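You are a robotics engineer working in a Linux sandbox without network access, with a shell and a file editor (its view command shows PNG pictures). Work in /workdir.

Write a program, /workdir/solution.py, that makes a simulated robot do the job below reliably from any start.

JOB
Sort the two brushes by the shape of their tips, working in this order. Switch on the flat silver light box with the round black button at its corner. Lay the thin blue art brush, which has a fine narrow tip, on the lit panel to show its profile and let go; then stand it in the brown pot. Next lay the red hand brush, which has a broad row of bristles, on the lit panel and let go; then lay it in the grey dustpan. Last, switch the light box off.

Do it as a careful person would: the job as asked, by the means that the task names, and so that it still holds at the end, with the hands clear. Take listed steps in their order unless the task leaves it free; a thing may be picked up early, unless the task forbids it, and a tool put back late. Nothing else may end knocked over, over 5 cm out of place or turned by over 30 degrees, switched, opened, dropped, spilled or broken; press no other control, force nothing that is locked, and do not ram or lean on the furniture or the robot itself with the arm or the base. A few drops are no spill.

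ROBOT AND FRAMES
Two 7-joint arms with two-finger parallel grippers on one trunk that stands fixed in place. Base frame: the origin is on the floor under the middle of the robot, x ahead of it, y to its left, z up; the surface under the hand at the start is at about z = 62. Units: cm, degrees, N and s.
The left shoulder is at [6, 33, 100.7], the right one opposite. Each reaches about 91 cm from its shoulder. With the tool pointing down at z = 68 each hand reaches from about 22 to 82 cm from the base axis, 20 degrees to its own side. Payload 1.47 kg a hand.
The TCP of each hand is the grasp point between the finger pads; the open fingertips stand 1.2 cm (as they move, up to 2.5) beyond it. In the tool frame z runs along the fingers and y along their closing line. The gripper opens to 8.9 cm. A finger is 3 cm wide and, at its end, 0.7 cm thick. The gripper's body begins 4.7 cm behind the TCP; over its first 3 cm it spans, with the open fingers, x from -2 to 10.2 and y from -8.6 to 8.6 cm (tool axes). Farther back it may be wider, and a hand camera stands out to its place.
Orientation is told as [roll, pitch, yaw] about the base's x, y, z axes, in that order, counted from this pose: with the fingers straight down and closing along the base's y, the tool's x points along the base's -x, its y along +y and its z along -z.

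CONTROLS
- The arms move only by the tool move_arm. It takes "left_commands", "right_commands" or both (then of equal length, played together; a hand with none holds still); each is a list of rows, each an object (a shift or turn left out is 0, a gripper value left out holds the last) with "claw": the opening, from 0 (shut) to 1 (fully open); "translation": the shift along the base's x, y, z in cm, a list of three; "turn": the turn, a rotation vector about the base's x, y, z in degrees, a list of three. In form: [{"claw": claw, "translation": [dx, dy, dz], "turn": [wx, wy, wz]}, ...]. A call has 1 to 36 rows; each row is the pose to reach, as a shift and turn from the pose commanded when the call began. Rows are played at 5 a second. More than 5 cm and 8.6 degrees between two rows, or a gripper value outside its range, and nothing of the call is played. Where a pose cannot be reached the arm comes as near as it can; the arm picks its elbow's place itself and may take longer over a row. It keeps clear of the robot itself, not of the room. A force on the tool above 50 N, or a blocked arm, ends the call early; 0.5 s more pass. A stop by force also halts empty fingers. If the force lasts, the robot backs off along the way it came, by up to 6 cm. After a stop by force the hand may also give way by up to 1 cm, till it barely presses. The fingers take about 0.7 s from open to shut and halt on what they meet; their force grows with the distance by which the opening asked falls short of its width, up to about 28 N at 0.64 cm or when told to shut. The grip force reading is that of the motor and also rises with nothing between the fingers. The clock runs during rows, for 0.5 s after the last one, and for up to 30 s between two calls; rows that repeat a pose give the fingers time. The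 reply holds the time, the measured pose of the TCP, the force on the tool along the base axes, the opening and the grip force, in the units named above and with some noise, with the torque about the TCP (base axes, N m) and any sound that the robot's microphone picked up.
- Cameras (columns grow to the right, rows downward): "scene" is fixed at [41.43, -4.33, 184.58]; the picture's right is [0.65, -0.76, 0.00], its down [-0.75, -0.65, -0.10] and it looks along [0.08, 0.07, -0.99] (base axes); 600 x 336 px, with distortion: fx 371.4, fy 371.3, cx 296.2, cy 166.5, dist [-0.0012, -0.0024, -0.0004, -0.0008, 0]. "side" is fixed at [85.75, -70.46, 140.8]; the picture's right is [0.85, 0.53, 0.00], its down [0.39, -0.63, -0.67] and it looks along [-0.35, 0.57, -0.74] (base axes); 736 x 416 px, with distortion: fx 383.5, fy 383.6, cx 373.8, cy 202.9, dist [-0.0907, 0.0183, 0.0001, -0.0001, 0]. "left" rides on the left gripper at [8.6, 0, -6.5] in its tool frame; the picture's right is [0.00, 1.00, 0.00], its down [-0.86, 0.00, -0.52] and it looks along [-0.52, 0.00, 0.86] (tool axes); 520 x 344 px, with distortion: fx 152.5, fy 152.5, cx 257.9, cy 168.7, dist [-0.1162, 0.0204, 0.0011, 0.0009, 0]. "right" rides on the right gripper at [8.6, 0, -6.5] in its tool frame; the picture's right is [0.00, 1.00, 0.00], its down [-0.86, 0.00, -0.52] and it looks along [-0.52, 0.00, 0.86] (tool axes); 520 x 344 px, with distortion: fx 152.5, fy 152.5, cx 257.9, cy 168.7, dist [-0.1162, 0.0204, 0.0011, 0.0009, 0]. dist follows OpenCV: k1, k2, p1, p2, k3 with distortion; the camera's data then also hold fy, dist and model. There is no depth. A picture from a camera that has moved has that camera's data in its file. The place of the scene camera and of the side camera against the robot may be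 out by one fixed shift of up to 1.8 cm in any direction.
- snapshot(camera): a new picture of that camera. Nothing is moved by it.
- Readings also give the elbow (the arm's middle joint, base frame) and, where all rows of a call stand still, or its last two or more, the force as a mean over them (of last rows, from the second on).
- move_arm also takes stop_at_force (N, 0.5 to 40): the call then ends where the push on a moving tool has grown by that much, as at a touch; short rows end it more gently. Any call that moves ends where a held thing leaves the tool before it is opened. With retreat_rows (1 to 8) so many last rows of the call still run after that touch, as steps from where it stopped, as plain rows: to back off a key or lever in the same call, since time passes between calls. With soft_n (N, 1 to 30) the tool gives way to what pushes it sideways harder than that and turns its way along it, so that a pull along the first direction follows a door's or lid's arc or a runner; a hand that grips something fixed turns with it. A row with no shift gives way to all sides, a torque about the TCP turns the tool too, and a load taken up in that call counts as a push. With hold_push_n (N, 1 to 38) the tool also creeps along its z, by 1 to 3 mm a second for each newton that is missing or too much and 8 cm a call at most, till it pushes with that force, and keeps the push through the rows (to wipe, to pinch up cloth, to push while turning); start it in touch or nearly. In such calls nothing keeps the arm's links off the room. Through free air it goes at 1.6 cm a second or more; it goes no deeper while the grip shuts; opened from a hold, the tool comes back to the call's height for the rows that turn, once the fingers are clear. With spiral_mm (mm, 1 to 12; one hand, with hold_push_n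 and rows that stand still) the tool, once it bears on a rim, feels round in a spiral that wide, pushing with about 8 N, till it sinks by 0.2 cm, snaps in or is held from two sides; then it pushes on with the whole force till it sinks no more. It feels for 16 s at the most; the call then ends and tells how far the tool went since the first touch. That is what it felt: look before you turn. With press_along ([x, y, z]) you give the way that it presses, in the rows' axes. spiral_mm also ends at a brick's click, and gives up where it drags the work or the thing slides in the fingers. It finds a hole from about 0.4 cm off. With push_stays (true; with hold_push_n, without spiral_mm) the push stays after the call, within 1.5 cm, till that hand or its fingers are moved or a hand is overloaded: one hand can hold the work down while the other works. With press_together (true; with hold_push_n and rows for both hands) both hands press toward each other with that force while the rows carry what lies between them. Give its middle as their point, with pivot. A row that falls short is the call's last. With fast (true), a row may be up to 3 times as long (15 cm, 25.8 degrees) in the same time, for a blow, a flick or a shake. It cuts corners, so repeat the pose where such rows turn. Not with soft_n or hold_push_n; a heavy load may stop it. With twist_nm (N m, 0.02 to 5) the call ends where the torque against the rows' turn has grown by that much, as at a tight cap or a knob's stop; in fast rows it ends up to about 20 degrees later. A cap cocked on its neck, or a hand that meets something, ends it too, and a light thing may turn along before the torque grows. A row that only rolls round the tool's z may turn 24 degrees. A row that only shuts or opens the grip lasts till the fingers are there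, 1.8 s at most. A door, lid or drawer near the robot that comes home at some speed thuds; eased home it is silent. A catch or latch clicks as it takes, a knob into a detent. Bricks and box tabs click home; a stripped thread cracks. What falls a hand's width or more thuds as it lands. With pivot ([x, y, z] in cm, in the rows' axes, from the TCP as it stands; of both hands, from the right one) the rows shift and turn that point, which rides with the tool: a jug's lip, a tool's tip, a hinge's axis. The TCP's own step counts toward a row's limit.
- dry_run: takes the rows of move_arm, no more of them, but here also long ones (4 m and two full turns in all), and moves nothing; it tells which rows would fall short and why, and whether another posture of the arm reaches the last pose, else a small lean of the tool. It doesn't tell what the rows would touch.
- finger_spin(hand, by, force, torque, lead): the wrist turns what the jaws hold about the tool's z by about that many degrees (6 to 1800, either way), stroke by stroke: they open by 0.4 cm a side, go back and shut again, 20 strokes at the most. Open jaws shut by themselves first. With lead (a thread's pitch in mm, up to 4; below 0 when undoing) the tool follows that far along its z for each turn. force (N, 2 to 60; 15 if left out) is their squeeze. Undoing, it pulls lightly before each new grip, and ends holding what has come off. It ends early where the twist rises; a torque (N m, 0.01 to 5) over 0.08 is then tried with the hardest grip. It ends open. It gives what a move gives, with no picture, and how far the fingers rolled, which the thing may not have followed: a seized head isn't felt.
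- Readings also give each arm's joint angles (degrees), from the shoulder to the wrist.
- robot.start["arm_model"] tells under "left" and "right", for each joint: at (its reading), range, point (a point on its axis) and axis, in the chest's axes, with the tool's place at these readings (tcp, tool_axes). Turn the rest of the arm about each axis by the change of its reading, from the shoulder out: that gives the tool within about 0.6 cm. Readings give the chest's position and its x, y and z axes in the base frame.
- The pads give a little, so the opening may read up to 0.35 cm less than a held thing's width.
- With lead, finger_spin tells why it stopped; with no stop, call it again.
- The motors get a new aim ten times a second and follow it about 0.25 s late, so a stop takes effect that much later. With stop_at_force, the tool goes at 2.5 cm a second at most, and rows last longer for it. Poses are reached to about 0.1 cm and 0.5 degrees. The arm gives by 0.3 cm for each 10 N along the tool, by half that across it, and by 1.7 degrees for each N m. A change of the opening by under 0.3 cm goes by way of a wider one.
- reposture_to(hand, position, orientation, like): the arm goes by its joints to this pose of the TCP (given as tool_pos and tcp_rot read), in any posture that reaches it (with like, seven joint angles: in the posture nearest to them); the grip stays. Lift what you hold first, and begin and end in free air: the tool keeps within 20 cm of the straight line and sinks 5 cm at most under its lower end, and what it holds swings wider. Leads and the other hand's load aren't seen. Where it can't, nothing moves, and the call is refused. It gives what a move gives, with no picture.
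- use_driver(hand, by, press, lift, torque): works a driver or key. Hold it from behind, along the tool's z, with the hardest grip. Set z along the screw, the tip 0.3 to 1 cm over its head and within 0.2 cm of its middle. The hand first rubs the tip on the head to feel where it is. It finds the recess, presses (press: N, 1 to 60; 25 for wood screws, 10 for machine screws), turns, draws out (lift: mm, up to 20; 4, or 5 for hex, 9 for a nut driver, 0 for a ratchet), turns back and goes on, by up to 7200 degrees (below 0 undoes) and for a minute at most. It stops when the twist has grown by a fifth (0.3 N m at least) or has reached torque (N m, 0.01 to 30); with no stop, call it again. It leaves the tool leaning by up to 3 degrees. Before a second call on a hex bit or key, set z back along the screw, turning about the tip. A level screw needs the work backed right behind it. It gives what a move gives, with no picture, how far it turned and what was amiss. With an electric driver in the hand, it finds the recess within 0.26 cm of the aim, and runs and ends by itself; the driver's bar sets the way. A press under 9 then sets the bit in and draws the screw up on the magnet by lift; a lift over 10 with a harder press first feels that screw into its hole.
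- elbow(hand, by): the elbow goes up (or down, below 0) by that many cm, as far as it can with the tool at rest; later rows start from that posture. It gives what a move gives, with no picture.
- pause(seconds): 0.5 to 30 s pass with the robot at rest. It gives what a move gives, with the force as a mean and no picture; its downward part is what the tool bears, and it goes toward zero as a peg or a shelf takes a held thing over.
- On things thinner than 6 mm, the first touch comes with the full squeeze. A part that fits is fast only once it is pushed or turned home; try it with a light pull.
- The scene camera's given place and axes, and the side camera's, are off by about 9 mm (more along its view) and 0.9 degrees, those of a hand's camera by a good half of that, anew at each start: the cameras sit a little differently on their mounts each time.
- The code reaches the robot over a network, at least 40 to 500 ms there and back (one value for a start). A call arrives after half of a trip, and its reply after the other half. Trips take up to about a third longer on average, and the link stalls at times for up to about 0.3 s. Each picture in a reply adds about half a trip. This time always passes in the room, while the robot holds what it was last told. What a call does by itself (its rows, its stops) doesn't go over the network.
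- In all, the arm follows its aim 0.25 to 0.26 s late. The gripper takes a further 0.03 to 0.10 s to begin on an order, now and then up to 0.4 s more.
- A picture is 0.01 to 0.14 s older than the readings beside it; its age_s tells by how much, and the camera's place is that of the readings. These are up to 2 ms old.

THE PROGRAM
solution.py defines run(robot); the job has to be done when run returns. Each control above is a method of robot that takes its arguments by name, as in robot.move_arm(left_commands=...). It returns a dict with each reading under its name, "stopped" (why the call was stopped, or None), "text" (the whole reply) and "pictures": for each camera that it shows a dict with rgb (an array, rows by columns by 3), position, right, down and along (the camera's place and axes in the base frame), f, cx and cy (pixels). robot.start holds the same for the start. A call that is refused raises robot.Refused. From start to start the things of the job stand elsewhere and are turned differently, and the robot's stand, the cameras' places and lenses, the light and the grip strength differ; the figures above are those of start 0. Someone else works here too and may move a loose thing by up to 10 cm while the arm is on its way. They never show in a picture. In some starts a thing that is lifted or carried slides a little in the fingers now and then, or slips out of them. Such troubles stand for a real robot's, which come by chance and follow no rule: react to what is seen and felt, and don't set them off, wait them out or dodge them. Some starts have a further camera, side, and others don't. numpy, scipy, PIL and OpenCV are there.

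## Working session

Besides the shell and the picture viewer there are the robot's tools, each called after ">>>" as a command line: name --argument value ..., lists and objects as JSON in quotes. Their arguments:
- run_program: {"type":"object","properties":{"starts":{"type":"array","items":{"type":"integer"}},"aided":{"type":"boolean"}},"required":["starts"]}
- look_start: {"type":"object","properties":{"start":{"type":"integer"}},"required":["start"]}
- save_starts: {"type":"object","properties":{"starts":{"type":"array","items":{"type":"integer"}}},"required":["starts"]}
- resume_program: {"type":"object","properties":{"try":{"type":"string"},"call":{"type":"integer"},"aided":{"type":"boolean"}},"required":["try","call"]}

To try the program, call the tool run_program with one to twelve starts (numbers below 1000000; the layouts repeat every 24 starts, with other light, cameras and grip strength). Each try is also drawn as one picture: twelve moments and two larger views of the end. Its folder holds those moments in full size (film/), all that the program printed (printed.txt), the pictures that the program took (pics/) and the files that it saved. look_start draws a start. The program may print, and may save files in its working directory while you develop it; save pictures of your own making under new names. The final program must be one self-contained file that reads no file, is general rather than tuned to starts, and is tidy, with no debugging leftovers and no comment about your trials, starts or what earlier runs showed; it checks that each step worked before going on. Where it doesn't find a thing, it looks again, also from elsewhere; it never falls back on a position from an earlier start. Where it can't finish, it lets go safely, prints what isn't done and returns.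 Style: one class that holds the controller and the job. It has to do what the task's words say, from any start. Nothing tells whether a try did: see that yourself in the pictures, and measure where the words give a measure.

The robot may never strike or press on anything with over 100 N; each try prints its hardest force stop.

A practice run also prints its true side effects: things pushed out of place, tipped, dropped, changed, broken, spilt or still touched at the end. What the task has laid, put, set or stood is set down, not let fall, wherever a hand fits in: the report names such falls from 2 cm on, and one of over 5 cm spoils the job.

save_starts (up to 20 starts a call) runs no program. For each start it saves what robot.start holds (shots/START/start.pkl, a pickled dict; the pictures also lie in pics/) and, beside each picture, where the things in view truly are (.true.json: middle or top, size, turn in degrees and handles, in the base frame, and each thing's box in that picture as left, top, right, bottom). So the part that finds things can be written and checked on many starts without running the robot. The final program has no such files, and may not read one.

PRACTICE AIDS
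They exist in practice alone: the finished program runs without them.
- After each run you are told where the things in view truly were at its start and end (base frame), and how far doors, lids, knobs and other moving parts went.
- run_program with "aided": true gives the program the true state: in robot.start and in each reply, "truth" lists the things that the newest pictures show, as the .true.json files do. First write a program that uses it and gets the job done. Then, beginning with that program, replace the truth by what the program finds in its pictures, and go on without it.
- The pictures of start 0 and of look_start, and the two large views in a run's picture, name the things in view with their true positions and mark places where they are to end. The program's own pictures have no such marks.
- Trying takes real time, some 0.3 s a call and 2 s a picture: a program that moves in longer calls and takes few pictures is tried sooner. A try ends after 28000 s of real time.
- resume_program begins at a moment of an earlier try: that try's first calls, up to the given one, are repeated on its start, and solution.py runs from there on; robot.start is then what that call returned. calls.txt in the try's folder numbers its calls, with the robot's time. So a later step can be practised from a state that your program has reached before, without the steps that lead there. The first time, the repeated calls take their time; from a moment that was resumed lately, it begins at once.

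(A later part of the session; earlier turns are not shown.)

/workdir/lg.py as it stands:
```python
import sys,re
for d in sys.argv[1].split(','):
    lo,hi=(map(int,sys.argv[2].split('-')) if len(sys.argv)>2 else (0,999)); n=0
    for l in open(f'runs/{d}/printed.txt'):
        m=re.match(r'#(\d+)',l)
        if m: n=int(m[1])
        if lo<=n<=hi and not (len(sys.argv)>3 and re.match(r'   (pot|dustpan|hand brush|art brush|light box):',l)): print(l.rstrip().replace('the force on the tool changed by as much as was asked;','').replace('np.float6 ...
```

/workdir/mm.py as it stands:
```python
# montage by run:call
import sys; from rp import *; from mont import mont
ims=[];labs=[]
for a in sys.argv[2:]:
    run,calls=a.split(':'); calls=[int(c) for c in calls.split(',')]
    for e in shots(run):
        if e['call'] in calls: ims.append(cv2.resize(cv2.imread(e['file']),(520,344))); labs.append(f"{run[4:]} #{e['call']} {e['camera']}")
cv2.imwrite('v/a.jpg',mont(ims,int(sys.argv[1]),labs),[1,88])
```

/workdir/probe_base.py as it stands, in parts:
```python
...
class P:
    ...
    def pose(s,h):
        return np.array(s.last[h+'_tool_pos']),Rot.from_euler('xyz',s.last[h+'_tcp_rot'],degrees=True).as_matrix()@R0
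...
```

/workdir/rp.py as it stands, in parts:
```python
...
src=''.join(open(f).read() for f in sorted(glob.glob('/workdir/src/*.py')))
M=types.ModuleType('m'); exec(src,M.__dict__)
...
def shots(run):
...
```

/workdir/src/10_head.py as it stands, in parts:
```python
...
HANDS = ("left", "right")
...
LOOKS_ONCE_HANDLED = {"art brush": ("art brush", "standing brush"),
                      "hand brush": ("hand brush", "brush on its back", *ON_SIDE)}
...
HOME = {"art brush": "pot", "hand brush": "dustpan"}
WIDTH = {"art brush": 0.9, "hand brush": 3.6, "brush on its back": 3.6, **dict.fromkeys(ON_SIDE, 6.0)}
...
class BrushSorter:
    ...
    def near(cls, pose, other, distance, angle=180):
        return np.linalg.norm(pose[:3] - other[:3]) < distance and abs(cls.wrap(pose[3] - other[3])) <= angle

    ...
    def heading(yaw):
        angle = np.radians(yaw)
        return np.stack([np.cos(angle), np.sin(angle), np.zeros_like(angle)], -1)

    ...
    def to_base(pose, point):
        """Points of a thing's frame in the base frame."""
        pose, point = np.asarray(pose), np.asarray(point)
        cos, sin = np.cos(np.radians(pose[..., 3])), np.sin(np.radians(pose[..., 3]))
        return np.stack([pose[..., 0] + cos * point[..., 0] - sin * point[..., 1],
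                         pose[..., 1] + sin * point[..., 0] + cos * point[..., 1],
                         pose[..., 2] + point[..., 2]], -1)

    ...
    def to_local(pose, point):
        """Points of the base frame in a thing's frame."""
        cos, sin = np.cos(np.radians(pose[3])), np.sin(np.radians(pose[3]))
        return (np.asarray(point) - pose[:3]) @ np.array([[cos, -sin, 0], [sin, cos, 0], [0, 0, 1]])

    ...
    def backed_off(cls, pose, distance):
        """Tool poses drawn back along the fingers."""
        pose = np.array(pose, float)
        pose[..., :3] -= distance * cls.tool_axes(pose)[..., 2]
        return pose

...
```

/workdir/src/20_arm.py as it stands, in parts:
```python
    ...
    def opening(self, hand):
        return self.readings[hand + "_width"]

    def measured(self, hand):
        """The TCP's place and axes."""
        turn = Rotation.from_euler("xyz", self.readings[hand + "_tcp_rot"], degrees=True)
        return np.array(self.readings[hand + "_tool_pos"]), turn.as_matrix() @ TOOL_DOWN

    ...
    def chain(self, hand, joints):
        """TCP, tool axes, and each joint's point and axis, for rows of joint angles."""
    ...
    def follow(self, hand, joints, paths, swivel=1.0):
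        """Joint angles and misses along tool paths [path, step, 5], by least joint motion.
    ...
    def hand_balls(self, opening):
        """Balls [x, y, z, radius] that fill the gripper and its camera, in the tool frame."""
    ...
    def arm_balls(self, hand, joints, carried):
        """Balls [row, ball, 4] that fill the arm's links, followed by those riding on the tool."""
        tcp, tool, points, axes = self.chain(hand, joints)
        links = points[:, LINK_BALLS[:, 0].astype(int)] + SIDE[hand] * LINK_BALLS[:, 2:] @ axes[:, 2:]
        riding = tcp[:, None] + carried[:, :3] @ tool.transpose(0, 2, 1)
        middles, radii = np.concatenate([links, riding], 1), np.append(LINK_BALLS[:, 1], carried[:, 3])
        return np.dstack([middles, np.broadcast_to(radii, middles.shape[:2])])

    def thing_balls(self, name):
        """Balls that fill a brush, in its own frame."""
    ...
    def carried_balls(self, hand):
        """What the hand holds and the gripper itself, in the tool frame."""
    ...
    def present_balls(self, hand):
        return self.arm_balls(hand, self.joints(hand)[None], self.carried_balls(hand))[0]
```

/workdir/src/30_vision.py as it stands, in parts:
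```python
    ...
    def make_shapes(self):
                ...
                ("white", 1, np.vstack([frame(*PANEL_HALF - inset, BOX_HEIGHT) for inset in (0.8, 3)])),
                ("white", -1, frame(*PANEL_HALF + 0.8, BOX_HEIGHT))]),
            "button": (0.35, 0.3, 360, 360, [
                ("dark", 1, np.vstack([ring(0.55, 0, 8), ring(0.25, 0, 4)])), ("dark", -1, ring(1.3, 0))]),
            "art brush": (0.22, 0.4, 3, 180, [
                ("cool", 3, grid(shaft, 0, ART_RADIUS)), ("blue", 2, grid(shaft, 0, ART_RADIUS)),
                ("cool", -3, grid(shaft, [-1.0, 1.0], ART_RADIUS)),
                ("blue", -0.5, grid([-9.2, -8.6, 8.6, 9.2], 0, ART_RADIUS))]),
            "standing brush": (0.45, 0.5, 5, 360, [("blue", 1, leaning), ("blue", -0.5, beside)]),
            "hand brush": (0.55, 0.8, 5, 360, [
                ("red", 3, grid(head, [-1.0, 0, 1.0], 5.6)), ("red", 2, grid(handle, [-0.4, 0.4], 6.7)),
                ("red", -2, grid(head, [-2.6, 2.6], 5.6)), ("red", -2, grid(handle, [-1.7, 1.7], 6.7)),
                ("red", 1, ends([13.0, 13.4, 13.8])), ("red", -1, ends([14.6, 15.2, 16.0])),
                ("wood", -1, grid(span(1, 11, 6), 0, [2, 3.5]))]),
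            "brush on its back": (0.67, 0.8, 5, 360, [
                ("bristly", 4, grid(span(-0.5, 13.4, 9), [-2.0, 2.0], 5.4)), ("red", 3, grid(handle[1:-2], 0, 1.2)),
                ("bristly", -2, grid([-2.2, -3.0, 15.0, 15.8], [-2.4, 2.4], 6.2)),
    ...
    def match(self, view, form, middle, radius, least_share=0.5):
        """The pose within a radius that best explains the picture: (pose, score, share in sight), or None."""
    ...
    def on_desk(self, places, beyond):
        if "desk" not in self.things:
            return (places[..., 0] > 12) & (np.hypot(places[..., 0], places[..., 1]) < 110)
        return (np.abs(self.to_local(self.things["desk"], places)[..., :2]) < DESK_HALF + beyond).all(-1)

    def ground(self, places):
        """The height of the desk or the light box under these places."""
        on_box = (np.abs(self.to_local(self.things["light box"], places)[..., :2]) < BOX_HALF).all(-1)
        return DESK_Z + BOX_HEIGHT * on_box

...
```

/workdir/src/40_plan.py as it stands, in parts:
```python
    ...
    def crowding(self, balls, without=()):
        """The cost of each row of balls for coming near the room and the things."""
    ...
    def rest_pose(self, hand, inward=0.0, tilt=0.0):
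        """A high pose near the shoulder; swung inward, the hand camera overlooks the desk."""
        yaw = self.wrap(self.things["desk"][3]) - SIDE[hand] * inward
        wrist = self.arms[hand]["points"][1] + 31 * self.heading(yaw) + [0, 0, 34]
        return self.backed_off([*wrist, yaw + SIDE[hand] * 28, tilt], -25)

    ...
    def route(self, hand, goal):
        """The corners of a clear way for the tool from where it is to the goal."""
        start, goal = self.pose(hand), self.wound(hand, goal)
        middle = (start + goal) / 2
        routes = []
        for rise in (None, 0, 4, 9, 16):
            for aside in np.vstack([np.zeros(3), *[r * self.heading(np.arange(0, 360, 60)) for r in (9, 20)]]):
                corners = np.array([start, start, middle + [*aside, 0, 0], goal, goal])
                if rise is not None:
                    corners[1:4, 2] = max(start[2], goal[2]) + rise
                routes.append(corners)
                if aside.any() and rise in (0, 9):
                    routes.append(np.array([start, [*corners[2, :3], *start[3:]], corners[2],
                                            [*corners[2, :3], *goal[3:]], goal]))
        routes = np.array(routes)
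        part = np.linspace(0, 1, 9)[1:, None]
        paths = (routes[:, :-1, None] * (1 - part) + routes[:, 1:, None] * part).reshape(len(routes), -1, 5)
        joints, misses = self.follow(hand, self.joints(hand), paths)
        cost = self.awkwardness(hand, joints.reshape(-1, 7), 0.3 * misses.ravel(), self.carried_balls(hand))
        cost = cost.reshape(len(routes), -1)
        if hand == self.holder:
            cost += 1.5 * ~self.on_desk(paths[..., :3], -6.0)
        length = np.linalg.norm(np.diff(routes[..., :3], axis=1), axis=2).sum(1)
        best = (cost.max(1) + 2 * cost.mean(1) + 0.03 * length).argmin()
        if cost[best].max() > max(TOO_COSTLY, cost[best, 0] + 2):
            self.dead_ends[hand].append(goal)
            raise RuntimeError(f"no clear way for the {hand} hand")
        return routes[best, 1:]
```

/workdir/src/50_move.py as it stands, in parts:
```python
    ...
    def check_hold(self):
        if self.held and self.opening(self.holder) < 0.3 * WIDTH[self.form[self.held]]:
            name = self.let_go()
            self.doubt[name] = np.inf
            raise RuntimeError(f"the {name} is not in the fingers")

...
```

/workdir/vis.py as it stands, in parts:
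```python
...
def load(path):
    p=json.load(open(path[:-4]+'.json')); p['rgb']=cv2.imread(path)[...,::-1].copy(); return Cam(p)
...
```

```bash
cd /workdir; cat > t10.py <<'E'
import sys; from rp import *
import rp
s=rp.src.replace("        if cost[best].max() > max(TOO","        self.dbg=(routes,paths,joints,misses,cost,best)\n        if cost[best].max() > max(TOO")
exec(s,M.__dict__)
for e in shots('020_start38'):
    if e['call']==60:
        B,v,p=e['make'](); B.things['art brush']=np.array([42,39.3,62,280.5]); B.form['art brush']='standing brush'
        try: B.route('left',B.rest_pose('left'))
        except RuntimeError as x: print(x)
        routes,paths,joints,misses,cost,best=B.dbg
        print(B.pose('left'),B.things['lamp'],B.things['desk'],routes[best]); print(B.arms['left']['range'].T)
        balls=B.arm_balls('left',joints[best],B.carried_balls('left'))
        for k in range(0,32,2):
            print(k,joints[best,k].round(),round(misses[best,k],1),round(cost[best,k],1),{n:round(float(B.crowding(balls[k:k+1],[m for m in B.things if m!=n])[0]),1) for n in ('robot','desk','lamp','art brush','pot')})
        print(np.sort(cost.max(1))[:20])
E
python3 t10.py; python3 lg.py 020_start38 27-40 | cut -c1-200;  python3 mm.py 2 020_start38:33,38,43,60 020_start37:24,87
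```

```text
no clear way for the left hand
[ 43.9  31.7  86.9 104.8  43.1] [69.1 27.8 97.   0. ] [68.  -1.5 62.   0.3] [[ 43.9  31.7  86.9 104.8  43.1]
 [ 60.4  32.4 109.7 104.8  43.1]
 [ 60.4  32.4 109.7  66.5  21.6]
 [ 60.4  32.4 109.7  28.3   0. ]
 [ 37.   33.2 109.7  28.3   0. ]]
[[-175. -116. -175.   -3. -175.  -95. -175.]
 [ 175.  118.  175.  181.  175.  178.  175.]]
0 [-101.  -20.  117.  123.  -20.   72.  -51.] 0.2 3.9 {'robot': 0.0, 'desk': 0.0, 'lamp': 0.1, 'art brush': 3.3, 'pot': 0.0}
2 [-105.  -23.  117.  110.  -18.   79.  -58.] 0.2 1.9 {'robot': 0.0, 'desk': 0.0, 'lamp': 1.4, 'art brush': 0.0, 'pot': 0.0}
4 [-113.  -28.  119.   95.  -15.   87.  -67.] 0.2 12.7 {'robot': 0.0, 'desk': 0.0, 'lamp': 12.0, 'art brush': 0.0, 'pot': 0.0}
6 [-123.  -36.  121.   76.  -11.   96.  -76.] 0.4 15.0 {'robot': 0.0, 'desk': 0.0, 'lamp': 13.8, 'art brush': 0.0, 'pot': 0.0}
8 [-127.  -36.  122.   69.  -10.   96.  -82.] 0.3 9.2 {'robot': 0.0, 'desk': 0.0, 'lamp': 8.3, 'art brush': 0.0, 'pot': 0.0}
10 [-123.  -27.  122.   79.  -12.   87.  -87.] 0.2 10.0 {'robot': 0.0, 'desk': 0.0, 'lamp': 9.5, 'art brush': 0.0, 'pot': 0.0}
12 [-121.  -20.  123.   86.  -13.   81.  -93.] 0.1 10.4 {'robot': 0.0, 'desk': 0.0, 'lamp': 10.1, 'art brush': 0.0, 'pot': 0.0}
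14 [-121.  -14.  124.   90.  -12.   77. -102.] 0.1 10.4 {'robot': 0.0, 'desk': 0.0, 'lamp': 10.1, 'art brush': 0.0, 'pot': 0.0}
16 [-123.  -11.  125.   91.   -9.   75. -113.] 0.1 10.3 {'robot': 0.0, 'desk': 0.0, 'lamp': 10.0, 'art brush': 0.0, 'pot': 0.0}
18 [-127.  -11.  127.   90.   -2.   75. -127.] 0.1 10.1 {'robot': 0.0, 'desk': 0.0, 'lamp': 9.7, 'art brush': 0.0, 'pot': 0.0}
20 [-132.  -13.  128.   87.    5.   79. -141.] 0.1 9.4 {'robot': 0.0, 'desk': 0.0, 'lamp': 8.9, 'art brush': 0.0, 'pot': 0.0}
22 [-138.  -17.  130.   81.   12.   85. -154.] 0.1 9.4 {'robot': 0.0, 'desk': 0.0, 'lamp': 8.7, 'art brush': 0.0, 'pot': 0.0}
24 [-136.  -11.  130.   86.    9.   87. -157.] 0.7 5.6 {'robot': 0.0, 'desk': 0.0, 'lamp': 3.1, 'art brush': 0.0, 'pot': 0.0}
26 [-128.    6.  131.  100.   -5.   84. -147.] 0.4 1.9 {'robot': 0.0, 'desk': 0.5, 'lamp': 0.1, 'art brush': 0.0, 'pot': 0.0}
28 [-128.   22.  139.  111.  -14.   86. -138.] 0.4 8.1 {'robot': 0.0, 'desk': 7.0, 'lamp': 0.0, 'art brush': 0.0, 'pot': 0.0}
30 [-132.   34.  146.  120.  -18.   89. -132.] 0.2 38.8 {'robot': 0.0, 'desk': 37.9, 'lamp': 0.0, 'art brush': 0.0, 'pot': 0.0}
[ 71.  143.8 331.3 331.3 331.4 331.4 331.4 331.4 331.4 331.4 331.4 331.4 331.4 331.4 331.4 331.5 331.5 331.5 331.5 331.5]
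#27 move r t66 p[67.58, 5.73, 67.09] r[-0.1, 22.1, -134.9] F[0.0, -1.1, 0.7] w0.83 q[29, 65, 4, 75, 6, 19, -21] stopped in row 21 (right hand):  the commanded pose now
   set_down [] -> -0.01785169940718845  (0.0s)
#28 move r t67 p[67.56, 5.73, 67.09] r[-0.1, 22.1, -134.9] F[0.9, 0.6, -0.1] w3.05 q[29, 65, 4, 76, 6, 19, -21]
#29 move r t69 p[64.55, 2.61, 78.15] r[-0.1, 22.1, -134.9] F[-0.4, 0.3, 0.0] w3.05 q[26, 43, 5, 95, 7, 21, -22]
#30 snap right
   pot: False [42.2 38.4 62.   0. ]  d1.5 sc [(0.98, 1.0), 0]
   dustpan: False [ 64.6 -36.9  62.  353.9]  d1.4 sc [0]
   hand brush: False [ 36.4 -18.8  62.   80.2]  d1.3 sc [0]
   art brush: True [ 67.1   5.8  64.2 224.7]  d0.6 sc [(0.99, 1.0), 0] err [-0.5 -0. ] -1 tilt 0
   light box: True [ 66.8   0.1  62.  359.9]  d1.3 sc [(0.76, 0.8), (0.81, 0.82)] err [-0.2  0.1] -0 tilt 0
   plan_grasp ['art brush', 'pot'] -> ((2.4752241139772804), 'left', array([  2.9,   0. ,   2.9,   0. , -22. ]), 0)  (0.5s)
   plan_grasp ['art brush', 'pot'] -> ((2.4752241139772804), 'left', array([  2.9,   0. ,   2.9,   0. , -22. ]), 0)  (0.5s)
#31 move r t76 p[36.9, -32.82, 109.78] r[0.2, -0.2, -27.6] F[0.6, 0.2, 0.2] w8.87 q[-3, -33, 2, 125, 2, 87, -154]
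#32 move l t80 p[53.87, 9.12, 109.54] r[0.2, 5.9, 77.9] F[0.3, 0.3, 0.0] w3.1 q[27, 11, -3, 83, 6, 85, -79]
#33 move l t84 p[53.8, 9.06, 109.48] r[0.1, 17.3, -177.4] F[0.4, -0.4, -0.2] w3.1 q[31, -1, -1, 102, -10, 65, 36]
#34 move l t89 p[61.78, 0.38, 78.2] r[0.1, 22.2, -135.5] F[1.1, -0.5, 0.9] w3.1 q[39, 45, -3, 86, -26, 49, 98]
#35 snap left
   pot: False [42.2 38.4 62.   0. ]  d1.5 sc [0]
   dustpan: False [ 64.6 -36.9  62.  353.9]  d1.4 sc [0]
   hand brush: False [ 36.4 -18.8  62.   80.2]  d1.3 sc [0]
   art brush: True [ 67.1   5.6  64.2 224.5]  d0.6 sc [(0.98, 1.0), 0] err [-0.5 -0.2] -1 tilt 0
#36 move l t91 p[62.61, 1.17, 75.36] r[0.1, 22.2, -135.4] F[0.1, -0.2, -0.7] w3.1 q[38, 48, -4, 85, -27, 46, 99]
#37 move l t96 p[64.85, 3.47, 67.07] r[0.1, 22.2, -135.4] F[0.5, 0.3, 0.2] w3.1 q[36, 60, -6, 79, -27, 39, 99] stopped in row 23 (left hand):  the commanded pose now l
#38 snap left
   between_fingers ['left', 'art brush'] -> False  (0.1s)
Setback: the art brush is not between the fingers
#39 move l t99 p[62.6, 0.96, 75.36] r[0.1, 22.1, -135.4] F[-0.1, -0.1, -0.1] w3.1 q[39, 48, -5, 84, -26, 46, 98]
#40 move l t103 p[54.35, 9.08, 92.56] r[-0.2, 11.1, 126.3] F[-0.3, -0.2, 0.3] w8.84 q[-5, 10, 31, 116, 0, 45, -28]
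```

View /workdir/v/a.jpg

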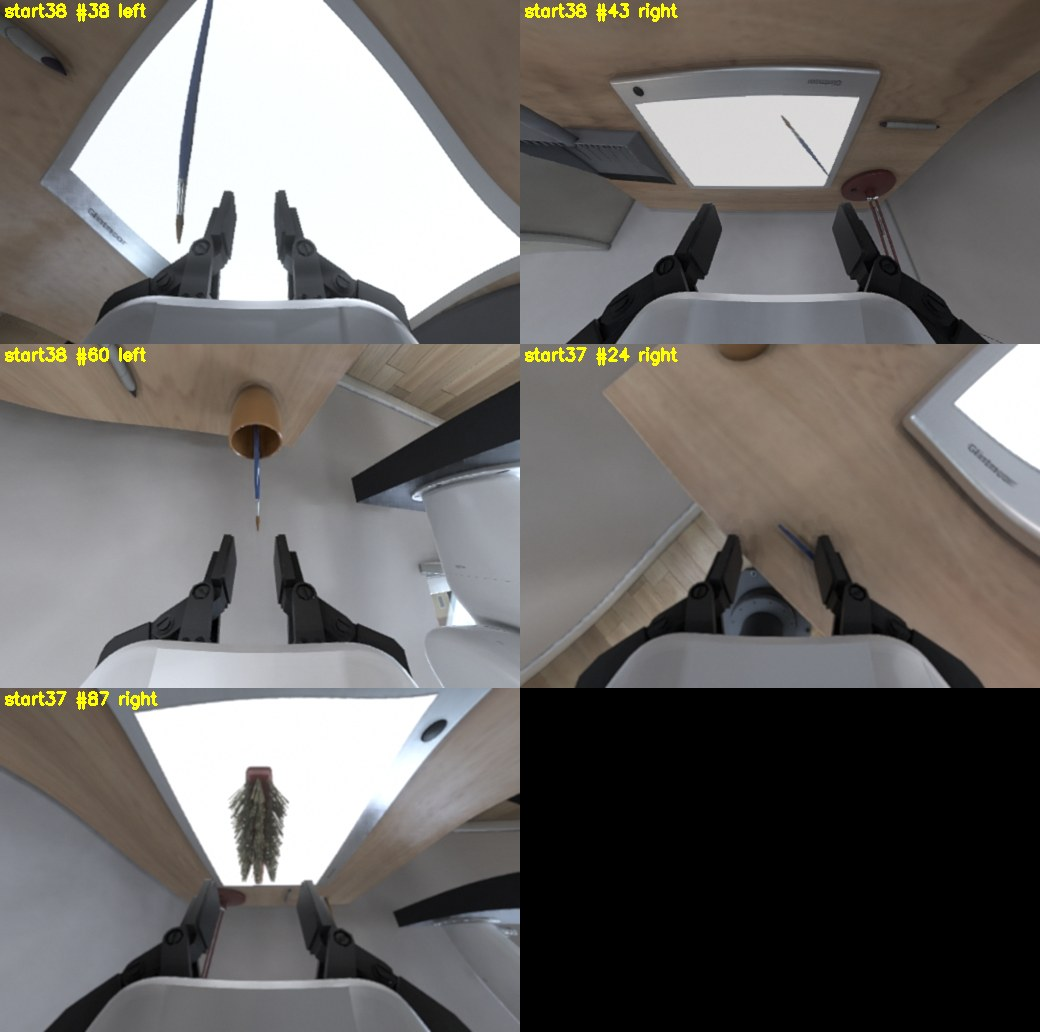

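```bash
cd /workdir; python3 - <<'E'
import glob,re,numpy as np
for f in sorted(glob.glob('runs/01[3-9]*/printed.txt')+glob.glob('runs/02*/printed.txt')):
    m={'l':0,'r':0}
    for l in open(f):
        x=re.match(r'#\d+ \w+ ([lr]) t\d+ p\[(.*?)\].* q\[(.*?)\]',l)
        if x:
            q=eval(x[3]); z=eval(x[2])[2]
            if z<80: m[x[1]]=max(m[x[1]],abs(q[2]))
    print(f[5:-12],m['l'],m['r'],end=' | ')
E
cat > solution.py <<'E'
def run(robot):
    def show(r): print(r['time_s'], r['left_tool_pos'], r['left_tcp_rot'], r['left_joint angles'], r['left_elbow'], r['stopped'], r['text'][:300].replace('\n',' '))
    show(robot.start)
    for by in (3, 3, 10, 10):
        try: show(robot.elbow(hand='left', by=by))
        except robot.Refused as e: print('refused', e)
E
```

```text
013_start10 24 0 | 013_start11 26 0 | 013_start12 12 33 | 013_start13 14 13 | 013_start14 5 19 | 013_start15 0 22 | 013_start4 0 0 | 013_start5 31 0 | 013_start6 6 31 | 013_start7 17 0 | 013_start8 29 23 | 013_start9 21 0 | 014_start10 28 19 | 014_start11 26 5 | 014_start12 13 32 | 014_start13 14 12 | 014_start14 37 32 | 014_start16 27 34 | 014_start4 20 35 | 014_start5 32 14 | 014_start6 47 45 | 014_start7 17 9 | 014_start8 23 16 | 014_start9 21 18 | 015_start8 0 0 | 016_start10 28 27 | 016_start17 0 30 | 016_start18 22 2 | 016_start19 44 16 | 016_start2 0 25 | 016_start20 22 12 | 016_start21 14 18 | 016_start22 35 65 | 016_start23 62 0 | 016_start3 55 22 | 017_start2 29 38 | 017_start23 148 11 | 017_start24 52 18 | 017_start37 120 164 | 017_start38 29 136 | 017_start40 54 44 | 018_start23 59 12 | 018_start37 15 167 | 018_start38 9 144 | 018_start40 3 36 | 019_start37 15 164 | 019_start38 9 142 | 019_start40 2 35 | 020_start37 134 163 | 020_start38 125 136 | 020_start40 14 36 | 
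```

>>> resume_program --try "020_start38" --call 47

```text
start 38: the program ran to its end; ended at 133 s after 4 calls; force stops 0; side effects: none; picture: runs/021_start38/film.png
truly, at the start (base frame, cm): light box power button middle [53.0, -16.5, 64.2], slid to -0.0 (shut 0.0, open 0.2); art brush middle [37.8, 21.8, 62.5], turned -135.0 degrees; light box top top [67.9, 0.0, 64.2], turned -90.0 degrees; brush water pot middle [42.2, 38.3, 66.2], turned -36.0 degrees; hand brush middle [36.2, -18.7, 65.9], turned 80.0 degrees; dustpan middle [65.1, -37.2, 65.2], turned -6.0 degrees; paper blending stump middle [61.0, 33.0, 62.7], turned -90.0 degrees; desk lamp middle [75.5, 30.0, 84.8], turned -65.0 degrees; light box middle [67.0, 0.0, 63.1], turned -90.0 degrees
truly, at the end (base frame, cm): art brush middle [67.3, 12.8, 64.7], turned -144.0 degrees; light box top top [67.9, 0.0, 64.2], turned -90.0 degrees; brush water pot middle [42.2, 38.3, 66.2], turned -36.0 degrees; hand brush middle [36.2, -18.7, 65.9], turned 80.0 degrees; dustpan middle [65.1, -37.2, 65.2], turned -6.0 degrees; light box middle [67.0, 0.0, 63.1], turned -90.0 degrees; top plan chest drawer middle [60.5, -3.0, 53.2], slid to 0.0 (shut 0.0, open 61.3); paper blending stump middle [61.0, 33.0, 62.7], turned -90.0 degrees; desk lamp middle [75.5, 30.0, 84.8], turned -65.0 degrees; second plan chest drawer middle [60.5, -3.0, 43.1], slid to 0.0 (shut 0.0, open 61.3); desk lamp switch middle [84.0, 28.8, 64.2], slid to -0.0 (shut 0.0, open 0.2)
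truly, parts that move: light box power button slides from 0 (shut) to 2 (open) mm: -0 at the start, -0 to 1.4 on the way, -0 at the end; top plan chest drawer slides from 0 (shut) to 613 (open) mm: 0 at the start, 0 to 0 on the way, 0 at the end; second plan chest drawer slides from 0 (shut) to 613 (open) mm: 0 at the start, 0 to 0 on the way, 0 at the end; third plan chest drawer slides from 0 (shut) to 613 (open) mm: 0 at the start, 0 to 0 on the way, 0 at the end; fourth plan chest drawer slides from 0 (shut) to 613 (open) mm: 0 at the start, 0 to 0 on the way, 0 at the end; desk lamp switch slides from 0 (shut) to 2 (open) mm: -0 at the start, -0 to -0 on the way, -0 at the end
127.6 [58.6, 6.93, 76.85] [-0.1, 34.9, -146.1] [-85.8, -69.1, 114.4, 109.9, 48.0, 32.3, 46.7] [8.79, 4.55, 109.16] None taken
128.7 [58.59, 6.97, 76.84] [-0.2, 34.9, -146.1] [-88.5, -63.5, 118.4, 111.1, 38.1, 28.3, 52.7] [9.77, 5.5, 111.52] None time_s: 128.7 left_tool_pos: [58.59, 6.97, 76.84] left_tcp_rot: [-0.2, 34.9, -146.1] left_ft_force: [0.0, 1.1, -0.4] left_torque: [-0.02, 0.03, 0.01] left_width: 3.09 left_grip_force: 0.0 left_joint angles: [-88.5, -63.5, 118.4, 111.1, 38.1, 28.3, 52.7] left_elbow: [9.77, 5.5, 111.52] right_tool_pos
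129.8 [58.62, 6.96, 76.89] [-0.2, 35.0, -146.2] [-92.8, -56.8, 123.5, 112.3, 23.4, 24.5, 62.3] [11.59, 7.08, 114.48] None time_s: 129.8 left_tool_pos: [58.62, 6.96, 76.89] left_tcp_rot: [-0.2, 35.0, -146.2] left_ft_force: [0.2, 0.1, 0.6] left_torque: [-0.03, 0.03, 0.0] left_width: 3.09 left_grip_force: 0.0 left_joint angles: [-92.8, -56.8, 123.5, 112.3, 23.4, 24.5, 62.3] left_elbow: [11.59, 7.08, 114.48] right_tool_pos
131.5 [58.61, 6.9, 76.9] [-0.1, 35.0, -146.2] [-121.4, -37.6, 152.7, 111.1, -37.8, 28.1, 104.5] [19.16, 15.78, 121.07] None time_s: 131.5 left_tool_pos: [58.61, 6.9, 76.9] left_tcp_rot: [-0.1, 35.0, -146.2] left_ft_force: [-0.1, 0.3, 0.1] left_torque: [0.02, 0.02, 0.0] left_width: 3.09 left_grip_force: 0.1 left_joint angles: [-121.4, -37.6, 152.7, 111.1, -37.8, 28.1, 104.5] left_elbow: [19.16, 15.78, 121.07] left hand ou
132.5 [58.63, 6.95, 76.89] [-0.1, 35.0, -146.1] [-131.7, -35.4, 164.0, 109.9, -48.1, 32.3, 110.7] [20.83, 17.99, 121.51] None time_s: 132.5 left_tool_pos: [58.63, 6.95, 76.89] left_tcp_rot: [-0.1, 35.0, -146.1] left_ft_force: [0.2, -0.2, 0.7] left_torque: [0.02, -0.01, 0.01] left_width: 3.09 left_grip_force: 0.0 left_joint angles: [-131.7, -35.4, 164.0, 109.9, -48.1, 32.3, 110.7] left_elbow: [20.83, 17.99, 121.51] left han
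```

```bash
cd /workdir; cat tp.py; grep -n "elbow\|hand ou" runs/021_start38/printed.txt | tail -1 | cut -c1-50; cat runs/021_start38/calls.txt | tail -5 | cut -c1-400
```

```text
# offline planning test on recorded layouts: tp.py [-m N] layouts...
import sys,time,pickle,copy,numpy as np
from rp import M,R
L=pickle.load(open('layouts.pkl','rb'))
def put(B,h,pose):
    pose=B.wound(h,pose); q=B.posture(h,pose[None])[0][0]
    B.readings[h+'_joint angles']=q; B.readings[h+'_tool_pos']=pose[:3]; B.readings[h+'_tcp_rot']=[0,-pose[4],pose[3]]
def setup(s):
    things,st=L[s]; B=M.BrushSorter(R(st)); B.things.update(copy.deepcopy(things)); B.solids['lamp']=(5.0,[(0,0,1,0,0,9,8)])
    B.things['light box']=B.things['light box']+0
    for n in ('art brush','hand brush'): B.form[n]=n
    for h in M.HANDS: put(B,h,B.rest_pose(h))
    return B
def step(B,name,target,out):
    for attempt in range(6):
        try:
            if not B.held:
                if target!='light box' and B.lies_badly(name):
                    out.append('relay'); 
                    if not step(B,name,'light box',out): return False
                c,h,g,k=B.plan_grasp(name,target)
                if c>2*M.TOO_COSTLY: out.append(f'NOWAY {c:.0f}'); return False
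                pk=B.taking_pose(name,g,k); B.readings[h+'_width']=B.jaws(name)
                B.route(h,B.backed_off(pk,12)); put(B,h,pk+[0,0,4,0,0]); B.holder,B.held,B.grasp=h,name,g; B.readings[h+'_width']=M.WIDTH[B.form[name]]
            c2,e=B.plan_ending(target); B.route(h,e+[0,0,11 if target=='pot' else 8,0,0])
        except RuntimeError as x: out.append('noroute'+'H'*bool(B.held)); continue
        new=np.array([0,0,0,e[3]-g[3]]); new[:3]=e[:3]-B.to_base(new,g[:3])
        out.append(f'{h[0]} {c:.1f} a{g[0]:.0f}t{g[4]:.0f}'+(f'SKEW{k}' if k else "")+(f' @{new[0]:.0f},{new[1]:.0f},{new[3]%360:.0f}' if target=='light box' else ''))
        B.things[name]=new; B.holder=B.held=None
        if target=='pot': B.things[name]=B.things['pot']; B.form[name]='standing brush'
        put(B,h,B.rest_pose(h)); return True
    out.append('FAIL'); return False
def jolt(B,name,rng):
    for _ in range(200):
        p=B.things[name]+[*(rng.uniform(5,10)*B.heading(rng.uniform(0,360)))[:2],0,rng.uniform(-35,35)]
        if name in ('pot','dustpan'): pts=B.to_base(p,np.array([[0,0,0]] if name=='pot' else [[-17,0,0],[17,12,0],[17,-12,0],[-4,12,0],[-4,-12,0],[6,12,0]])); balls=np.column_stack([pts+[0,0,1],np.full(len(pts),4 if name=='pot' else 0.5)])
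        else: balls=B.thing_balls(name); balls[:,:3]=B.to_base(p,balls[:,:3])
        if not B.on_desk(balls[:,:3],0).all(): continue
        on=p[2]>63
        if on and (B.ground(balls[:,:3])<63).any(): continue
        if B.crowding(balls[None],(name,'light box') if on else (name,))[0]<4: B.things[name]=p; return p
STEPS=(('art brush','light box'),('art brush','pot'),('hand brush','light box'),('hand brush','dustpan'))
if __name__=='__main__':
  a=sys.argv[1:]; n=0
  if a[0]=='-m': n=int(a[1]); a=a[2:]
  for s in map(int,a):
   for k in range(n or 1):
    rng=np.random.default_rng(s*100+k); B=setup(s); t=time.time(); out=[]
    for name,target in STEPS:
        if n:
            who=name if target=='light box' or rng.random()<0.7 else target
            p=jolt(B,who,rng); out.append(f'[{who[:3]} {p[0]:.0f},{p[1]:.0f},{p[3]%360:.0f}]' if p is not None else '[]')
        if not step(B,name,target,out): break
        out.append('|')
    print(s,' '.join(out),'  %.0fs'%(time.time()-t),flush=True)
5:132.5 [58.63, 6.95, 76.89] [-0.1, 35.0, -146.1] 
47 127.6 s snapshot
48 128.7 s elbow
49 129.8 s elbow
50 131.5 s elbow
51 132.5 s elbow
```

```bash
cd /workdir; cat > fz.py <<'E'
# kinematic fuzzing of the whole job: fz.py first last [level]
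import sys,time,pickle,copy,io,contextlib,numpy as np
from rp import M
from scipy.spatial.transform import Rotation
L=pickle.load(open('layouts.pkl','rb'))
class Rob:
    class Refused(Exception): pass
    def __init__(s,st): s.start=st
    def elbow(s,hand,by):
        B=s.B; q=B.joints(hand); lo,hi=B.arms[hand]['range'].T; z0=None; B.count['elbow']+=1; B.calls+=1
        for _ in range(150):
            tcp,tool,pts,ax=B.chain(hand,q[None]); J=np.concatenate([np.cross(ax[0],tcp[0]-pts[0]),30*ax[0]],1).T
            n=np.linalg.svd(J)[2][-1]; z=pts[0,3,2]; z0=z if z0 is None else z0
            dz=(np.cross(ax[0,:3],pts[0,3]-pts[0,:3])[:,2]*n[:3]).sum()
            if abs(dz)<0.8 or z-z0>by: break
            new=q+np.sign(dz)*n*2
            if (new<lo+5).any() or (new>hi-5).any(): break
            q=B.follow(hand,new,B.pose(hand)[None,None])[0][0,-1]; B.check(hand,q[None])
        B.readings[hand+'_joint angles']=q; return {}
    def reposture_to(s,hand,position,orientation,like):
        B=s.B; B.count['repo']+=1; B.calls+=1; pose=np.array([*position,orientation[2],-orientation[1]])
        q=B.follow(hand,np.array(like),np.repeat(pose[None,None],4,1))[0][0,-1]
        path=np.linspace(B.joints(hand),q,20); tcp=B.chain(hand,path)[0]; a,b=tcp[0],tcp[-1]
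        t=np.clip((tcp-a)@(b-a)/max((b-a)@(b-a),1e-6),0,1); dev=np.linalg.norm(tcp-a-t[:,None]*(b-a),axis=1).max()
        if dev>20 or tcp[:,2].min()<min(a[2],b[2])-5: B.count['refused']+=1; raise s.Refused('no')
        B.check(hand,path); B.put(hand,q); return {}
class F(M.BrushSorter):
    def __init__(B,seed,level):
        things,st=L[seed%24]; r=Rob(st); r.B=B; super().__init__(r); B.rng=np.random.default_rng(seed); B.level=level
        B.T=copy.deepcopy(things); B.TF={n:n for n in M.MOVABLE}; B.lit=False; B.inhand=None; B.log=[]; B.calls=0; B.maxsw=0
        import collections; B.count=collections.Counter(); B.moves=level; B.drops=level>1; B.readings['stopped']=None; B.bad=set()
    def put(B,h,q):
        tcp,tool,_,_=B.chain(h,q[None]); e=Rotation.from_matrix(tool[0]@M.TOOL_DOWN).as_euler('xyz',degrees=True)
        B.readings.update({h+'_joint angles':q,h+'_tool_pos':tcp[0].tolist(),h+'_tcp_rot':e.tolist()}); B.aim[h]=B.measured(h)
        if tcp[0,2]<80: B.maxsw=max(B.maxsw,abs(q[2]))
    def check(B,h,q):
        lo,hi=B.arms[h]['range'].T
        if ((q<lo)|(q>hi)).any(): B.bad.add('limit%d'%(1+np.argmax(((q<lo)|(q>hi)).any(0))))
        if 'desk' not in B.things: return
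        balls=B.arm_balls(h,q,B.hand_balls(B.opening(h)))
        for n in ('robot','desk','lamp','pot','dustpan'):
            if n in B.things and B.crowding(balls,[m for m in B.things if m!=n]).max()>12: B.bad.add('hit '+n+'@%d'%B.calls)
        o=B.present_balls(M.HANDS[h=='left']); d=np.linalg.norm(balls[:,1:,None,:3]-o[1:,:3],axis=3)-balls[:,1:,None,3]-o[1:,3]
        if d.min()<0: B.bad.add('arms@%d'%B.calls)
    def send(B,h,poses,opening=None,**o):
        B.calls+=1; drop=B.inhand and B.holder==h and B.drops and not o and B.rng.random()<0.12
        if drop: poses=poses[:1+B.rng.integers(len(poses))]
        q=B.follow(h,B.joints(h),np.repeat(poses,2,0)[None])[0][0]; B.check(h,q[1::2]); lo,hi=B.arms[h]['range'].T; B.put(h,np.clip(q[-1],lo,hi))
        if opening is not None: B.readings[h+'_width']=opening
        if drop:
            n=B.inhand; form=B.TF[n] if n=='art brush' else B.rng.choice(M.LOOKS_ONCE_HANDLED[n]); p=B.pose(h)
            if B.jolt(n,np.array([p[0],p[1],62,p[3]]),0,6,180,form): B.inhand=None; B.drops=B.rng.random()<0.3; B.readings[h+'_width']=0; B.log.append(f'DROP {B.T[n].round()} {form}')
        B.check_hold()
        if o and B.moves and B.rng.random()<0.2 and not B.inhand:
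            n=min(('art brush','hand brush'),key=lambda n:np.linalg.norm(B.T[n][:2]-poses[-1,:2]))
            if np.linalg.norm(B.T[n][:2]-poses[-1,:2])<9 and B.jolt(n,B.T[n],5,10,35,B.TF[n]): B.moves-=1; B.log.append(f'MOVE {n[:3]} {B.T[n].round()}')
        if not o and B.moves and B.inhand and B.rng.random()<0.05:
            n=M.HOME[B.inhand]
            if np.linalg.norm(B.T[n][:2]-poses[-1,:2])>18 and B.jolt(n,B.T[n],5,10,35,n): B.moves-=1; B.log.append(f'MOVE {n[:3]} {B.T[n].round()}')
        if o and np.linalg.norm(poses[-1,:2]-B.to_base(B.T['light box'],M.BUTTON)[:2])<1.2 and B.opening(h)<0.2: B.lit=not B.lit
        return 'touch' if o else None
    def jolt(B,name,base,r0,r1,turn,form):
        rng=B.rng; keep=B.things,B.form,B.held; B.things,B.form,B.held={**B.T,'robot':np.zeros(4)},{**B.TF,name:form},None
        try:
            for _ in range(60):
                p=base+[*(rng.uniform(r0,r1)*B.heading(rng.uniform(0,360)))[:2],0,rng.uniform(-turn,turn)]; p[2]=B.ground(p[:3])
                if name in ('pot','dustpan'):
                    pts=B.to_base(p,np.array([[0,0,0]] if name=='pot' else [[-17,0,0],[17,12,0],[17,-12,0],[-4,12,0],[-4,-12,0],[6,12,0]])); balls=np.column_stack([pts+[0,0,1],np.full(len(pts),4 if name=='pot' else 0.5)])
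                    if p[2]>63: continue
                else: balls=B.thing_balls(name); balls[:,:3]=B.to_base(p,balls[:,:3])
                on=p[2]>63
                if not B.on_desk(balls[:,:3],0).all() or on and (B.ground(balls[:,:3])<63).mean()>0.3: continue
                if B.crowding(balls[None],(name,'light box') if on else (name,))[0]<4: B.T[name]=p; B.TF[name]=form; return True
        finally: B.things,B.form,B.held=keep
    def creep(B,h,goal,force):
        goal=np.array(goal,float); goal[2]+=0.6*bool(B.held); return super().creep(h,goal,force)
    def set_jaws(B,h,opening,rows=1):
        B.calls+=1
        if opening==0:
            p=B.pose(h); tip=B.backed_off(p,-2.5)
            for n in ('art brush','hand brush'):
                l=B.to_local(B.T[n],tip[:3])
                if abs(l[1])<3 and abs(l[0])<10 and B.TF[n]!='standing brush':
                    B.inhand=n; opening=M.WIDTH[B.TF[n]]
        elif B.inhand:
            n=B.inhand; B.inhand=None; B.T[n]=B.things[n].copy()
            if n=='art brush' and np.linalg.norm(B.pose(h)[:2]-B.T['pot'][:2])<5: B.T[n]=B.T['pot'].copy(); B.TF[n]='standing brush'
            elif B.T[n][2]>63 and B.lit: B.count['shown '+n]+=1
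        B.readings[h+'_width']=opening
    def snapshot(B,c): B.calls+=1; return c
    def calibrate(B,*a): pass
    def make_view(B,c,p): return {'camera':c,'origin':np.array([41,-4,184.]) if c=='scene' else B.measured(c)[0]+B.measured(c)[1]@[8.6,0,-6.5]}
    def fit_desk(B,v): return B.T['desk']
    def find_lamp(B,v): B.things['lamp']=B.T['lamp']; B.solids['lamp']=(5.0,[(0,0,1,0,0,9,8)]); return True
    def spot(B,v,name,form,reach,least):
        T=B.T[name]
        if form!=B.TF.get(name,name) or reach and np.linalg.norm(T[:2]-B.things[name][:2])>reach or name==B.inhand: return None
        if v['camera']!='scene' and np.linalg.norm(T[:2]-v['origin'][:2])>45: return None
        return T+B.rng.normal(size=4)*[.25,.25,0,.8],0.9,1.0
    def match(B,v,form,middle,r,least=0.5): return np.append(B.to_base(B.T['light box'],M.BUTTON),0),1,1
    def glow(B,v): return 0.8+0.9*B.lit
    def between_fingers(B,h,n): B.calls+=1; return B.near(B.T[n],B.things[n],2.5,10)
    def out_of_balance(B,h): return False
def one(seed,level,verbose=False):
    B=F(seed,level); t=time.time()
    class W:
        def write(s,x):
            if x.strip() and x!='Setback:': B.log.append(f'#{B.calls} '+x.strip().replace('the ','').replace(' is not between fingers',' gone').replace(' is not in fingers',' lost'))
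    with contextlib.redirect_stdout(W()): B.run()
    ok=B.TF['art brush']=='standing brush' and np.linalg.norm(B.T['hand brush'][:2]-B.T['dustpan'][:2])<13 and not B.lit and B.count['shown art brush'] and B.count['shown hand brush'] and not B.inhand
    import itertools
    log=[k+(f' x{n}' if (n:=len(list(g)))>1 else '') for k,g in itertools.groupby(B.log)]
    print(seed,'ok' if ok else 'FAIL',f'calls {B.calls} sw {B.maxsw:.0f} el {B.count["elbow"]} re {B.count["repo"]}/{B.count["refused"]}',sorted(B.bad) or '','; '.join(log[:-1] if ok else log),f'{time.time()-t:.0f}s',flush=True)
    return B
if __name__=='__main__':
    for seed in range(int(sys.argv[1]),int(sys.argv[2])): one(seed,int(sys.argv[3]))
E
export OMP_NUM_THREADS=1 OPENBLAS_NUM_THREADS=1; (timeout 500 python3 fz.py 0 12 2 > f1.txt 2>&1 &); timeout 500 python3 fz.py 12 24 2 > f2.txt 2>&1; sleep 20; cat f1.txt f2.txt | cut -c1-330
```

```text
0 ok calls 106 sw 49 el 0 re 1/0  MOVE art [ 41.  29.  62. 114.]; #22 art brush gone; #49 left arm fell short; DROP [ 38.  36.  62. 263.] art brush; #50 art brush lost 15s
1 ok calls 111 sw 24 el 0 re 1/0  MOVE art [ 76.  14.  64. 127.]; #36 art brush gone; MOVE pot [47. 53. 62. -2.]; DROP [ 47.   0.  62. 258.] brush on its left; #74 hand brush lost 15s
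2 ok calls 110 sw 50 el 0 re 2/1 ['hit desk@101', 'hit desk@99', 'limit7'] DROP [50. 28. 62. 51.] art brush; #24 art brush lost; MOVE han [ 46.  -5.  62. 276.]; #63 hand brush gone; MOVE han [ 51.  -7.  62. 285.]; #71 hand brush gone 17s
3 ok calls 97 sw 59 el 0 re 0/0  MOVE han [ 42.  -3.  62. 246.]; #50 hand brush gone; MOVE han [ 49.  -8.  62. 273.]; #58 hand brush gone 17s
4 ok calls 119 sw 151 el 0 re 4/3  DROP [ 57.  23.  62. -81.] art brush; #41 art brush lost; MOVE art [ 64.   9.  64. 114.]; #62 art brush gone 21s
5 ok calls 110 sw 150 el 0 re 3/3  MOVE art [ 46.  16.  62. 303.]; #22 art brush gone; DROP [48. 15. 62. 69.] art brush; #32 art brush lost; MOVE art [40. 16. 62. 92.]; #39 art brush gone 22s
6 ok calls 115 sw 56 el 0 re 3/2 ['hit desk@104', 'hit desk@106'] MOVE art [  69.  -11.   64. -283.]; #37 art brush gone; #99 right arm fell short 19s
7 ok calls 100 sw 19 el 0 re 2/0  MOVE art [47. 16. 62. 49.]; #24 art brush gone; DROP [ 71.  -3.  64. 125.] art brush; #48 art brush lost 17s
8 ok calls 111 sw 63 el 0 re 2/2  MOVE art [ 54.  21.  62. 286.]; #23 art brush gone; MOVE art [ 55.  15.  62. 285.]; #32 art brush gone; DROP [  69.    8.   64. -135.] brush on its back; #86 hand brush lost 21s
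9 ok calls 113 sw 145 el 0 re 4/3  MOVE art [ 69.  -2.  64. 129.]; #37 art brush gone; MOVE art [ 64.  -5.  64. 158.]; #45 art brush gone; DROP [  64.  -29.   62. -159.] brush on its left; #87 hand brush lost 17s
10 ok calls 110 sw 32 el 0 re 1/0  MOVE art [  64.   20.   64. -125.]; #34 art brush gone; DROP [ 45.  38.  62. 250.] art brush; #46 art brush lost; MOVE han [  68.    4.   64. -117.]; #85 hand brush gone 18s
11 ok calls 90 sw 35 el 0 re 2/0  MOVE han [ 39.   2.  62. 270.]; #50 hand brush gone 14s
12 ok calls 100 sw 85 el 0 re 1/1  DROP [  42.   12.   62. -277.] art brush; #23 art brush lost; MOVE art [ 67.   2.  64. -83.]; #43 art brush gone 14s
13 ok calls 108 sw 102 el 0 re 1/0 ['hit desk@4'] MOVE art [ 42.  30.  62. 238.]; #23 art brush gone; DROP [44. 25. 62. 73.] art brush; #52 art brush lost 16s
14 ok calls 108 sw 131 el 0 re 2/0  MOVE art [ 42.  15.  62. 220.]; #22 art brush gone; DROP [  56.    2.   64. -116.] art brush; #35 art brush lost 19s
15 ok calls 100 sw 34 el 0 re 0/0  DROP [ 43. -44.  64. -23.] art brush; #36 art brush lost 17s
16 ok calls 107 sw 29 el 0 re 2/0  MOVE pot [ 54.  41.  62. -22.]; DROP [ 38.  -5.  62. -84.] brush on its left; #59 hand brush lost; DROP [ 68. -36.  62.  43.] brush on its back; #83 hand brush lost 16s
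17 ok calls 81 sw 23 el 0 re 2/0 ['limit7'] MOVE pot [39. 34. 62. -8.]; MOVE pot [46. 36. 62. 21.] 13s
18 FAIL calls 85 sw 41 el 0 re 1/0  DROP [ 46.  12.  62. 101.] art brush; #27 art brush lost; DROP [ 47.  17.  62. 460.] art brush; #36 art brush lost; MOVE art [ 54.  22.  62. 456.]; #44 art brush gone; MOVE art [ 78.   5.  64. 150.]; #64 art brush gone; #85 no clear way for left hand x18; #85 Not done: lay hand brush on lit pa
19 ok calls 87 sw 141 el 0 re 4/3   13s
20 ok calls 85 sw 24 el 0 re 2/0   12s
21 ok calls 101 sw 107 el 0 re 2/1  DROP [40. 17. 62. 71.] art brush; #24 art brush lost; MOVE pot [37. 48. 62.  8.] 16s
22 ok calls 104 sw 146 el 0 re 4/1 ['hit desk@50', 'hit desk@51', 'limit7'] DROP [  74.   -1.   64. -306.] brush on its right; #62 hand brush lost; MOVE dus [ 90. -32.  62. 189.] 15s
23 ok calls 126 sw 157 el 0 re 0/0  MOVE art [ 47.  30.  62. 269.]; #21 art brush gone; DROP [ 43.  16.  62. 271.] art brush; #32 art brush lost; DROP [ 48.  20.  62. 422.] art brush; #41 art brush lost; MOVE han [ 72.   7.  64. -77.]; #91 hand brush gone 22s
```

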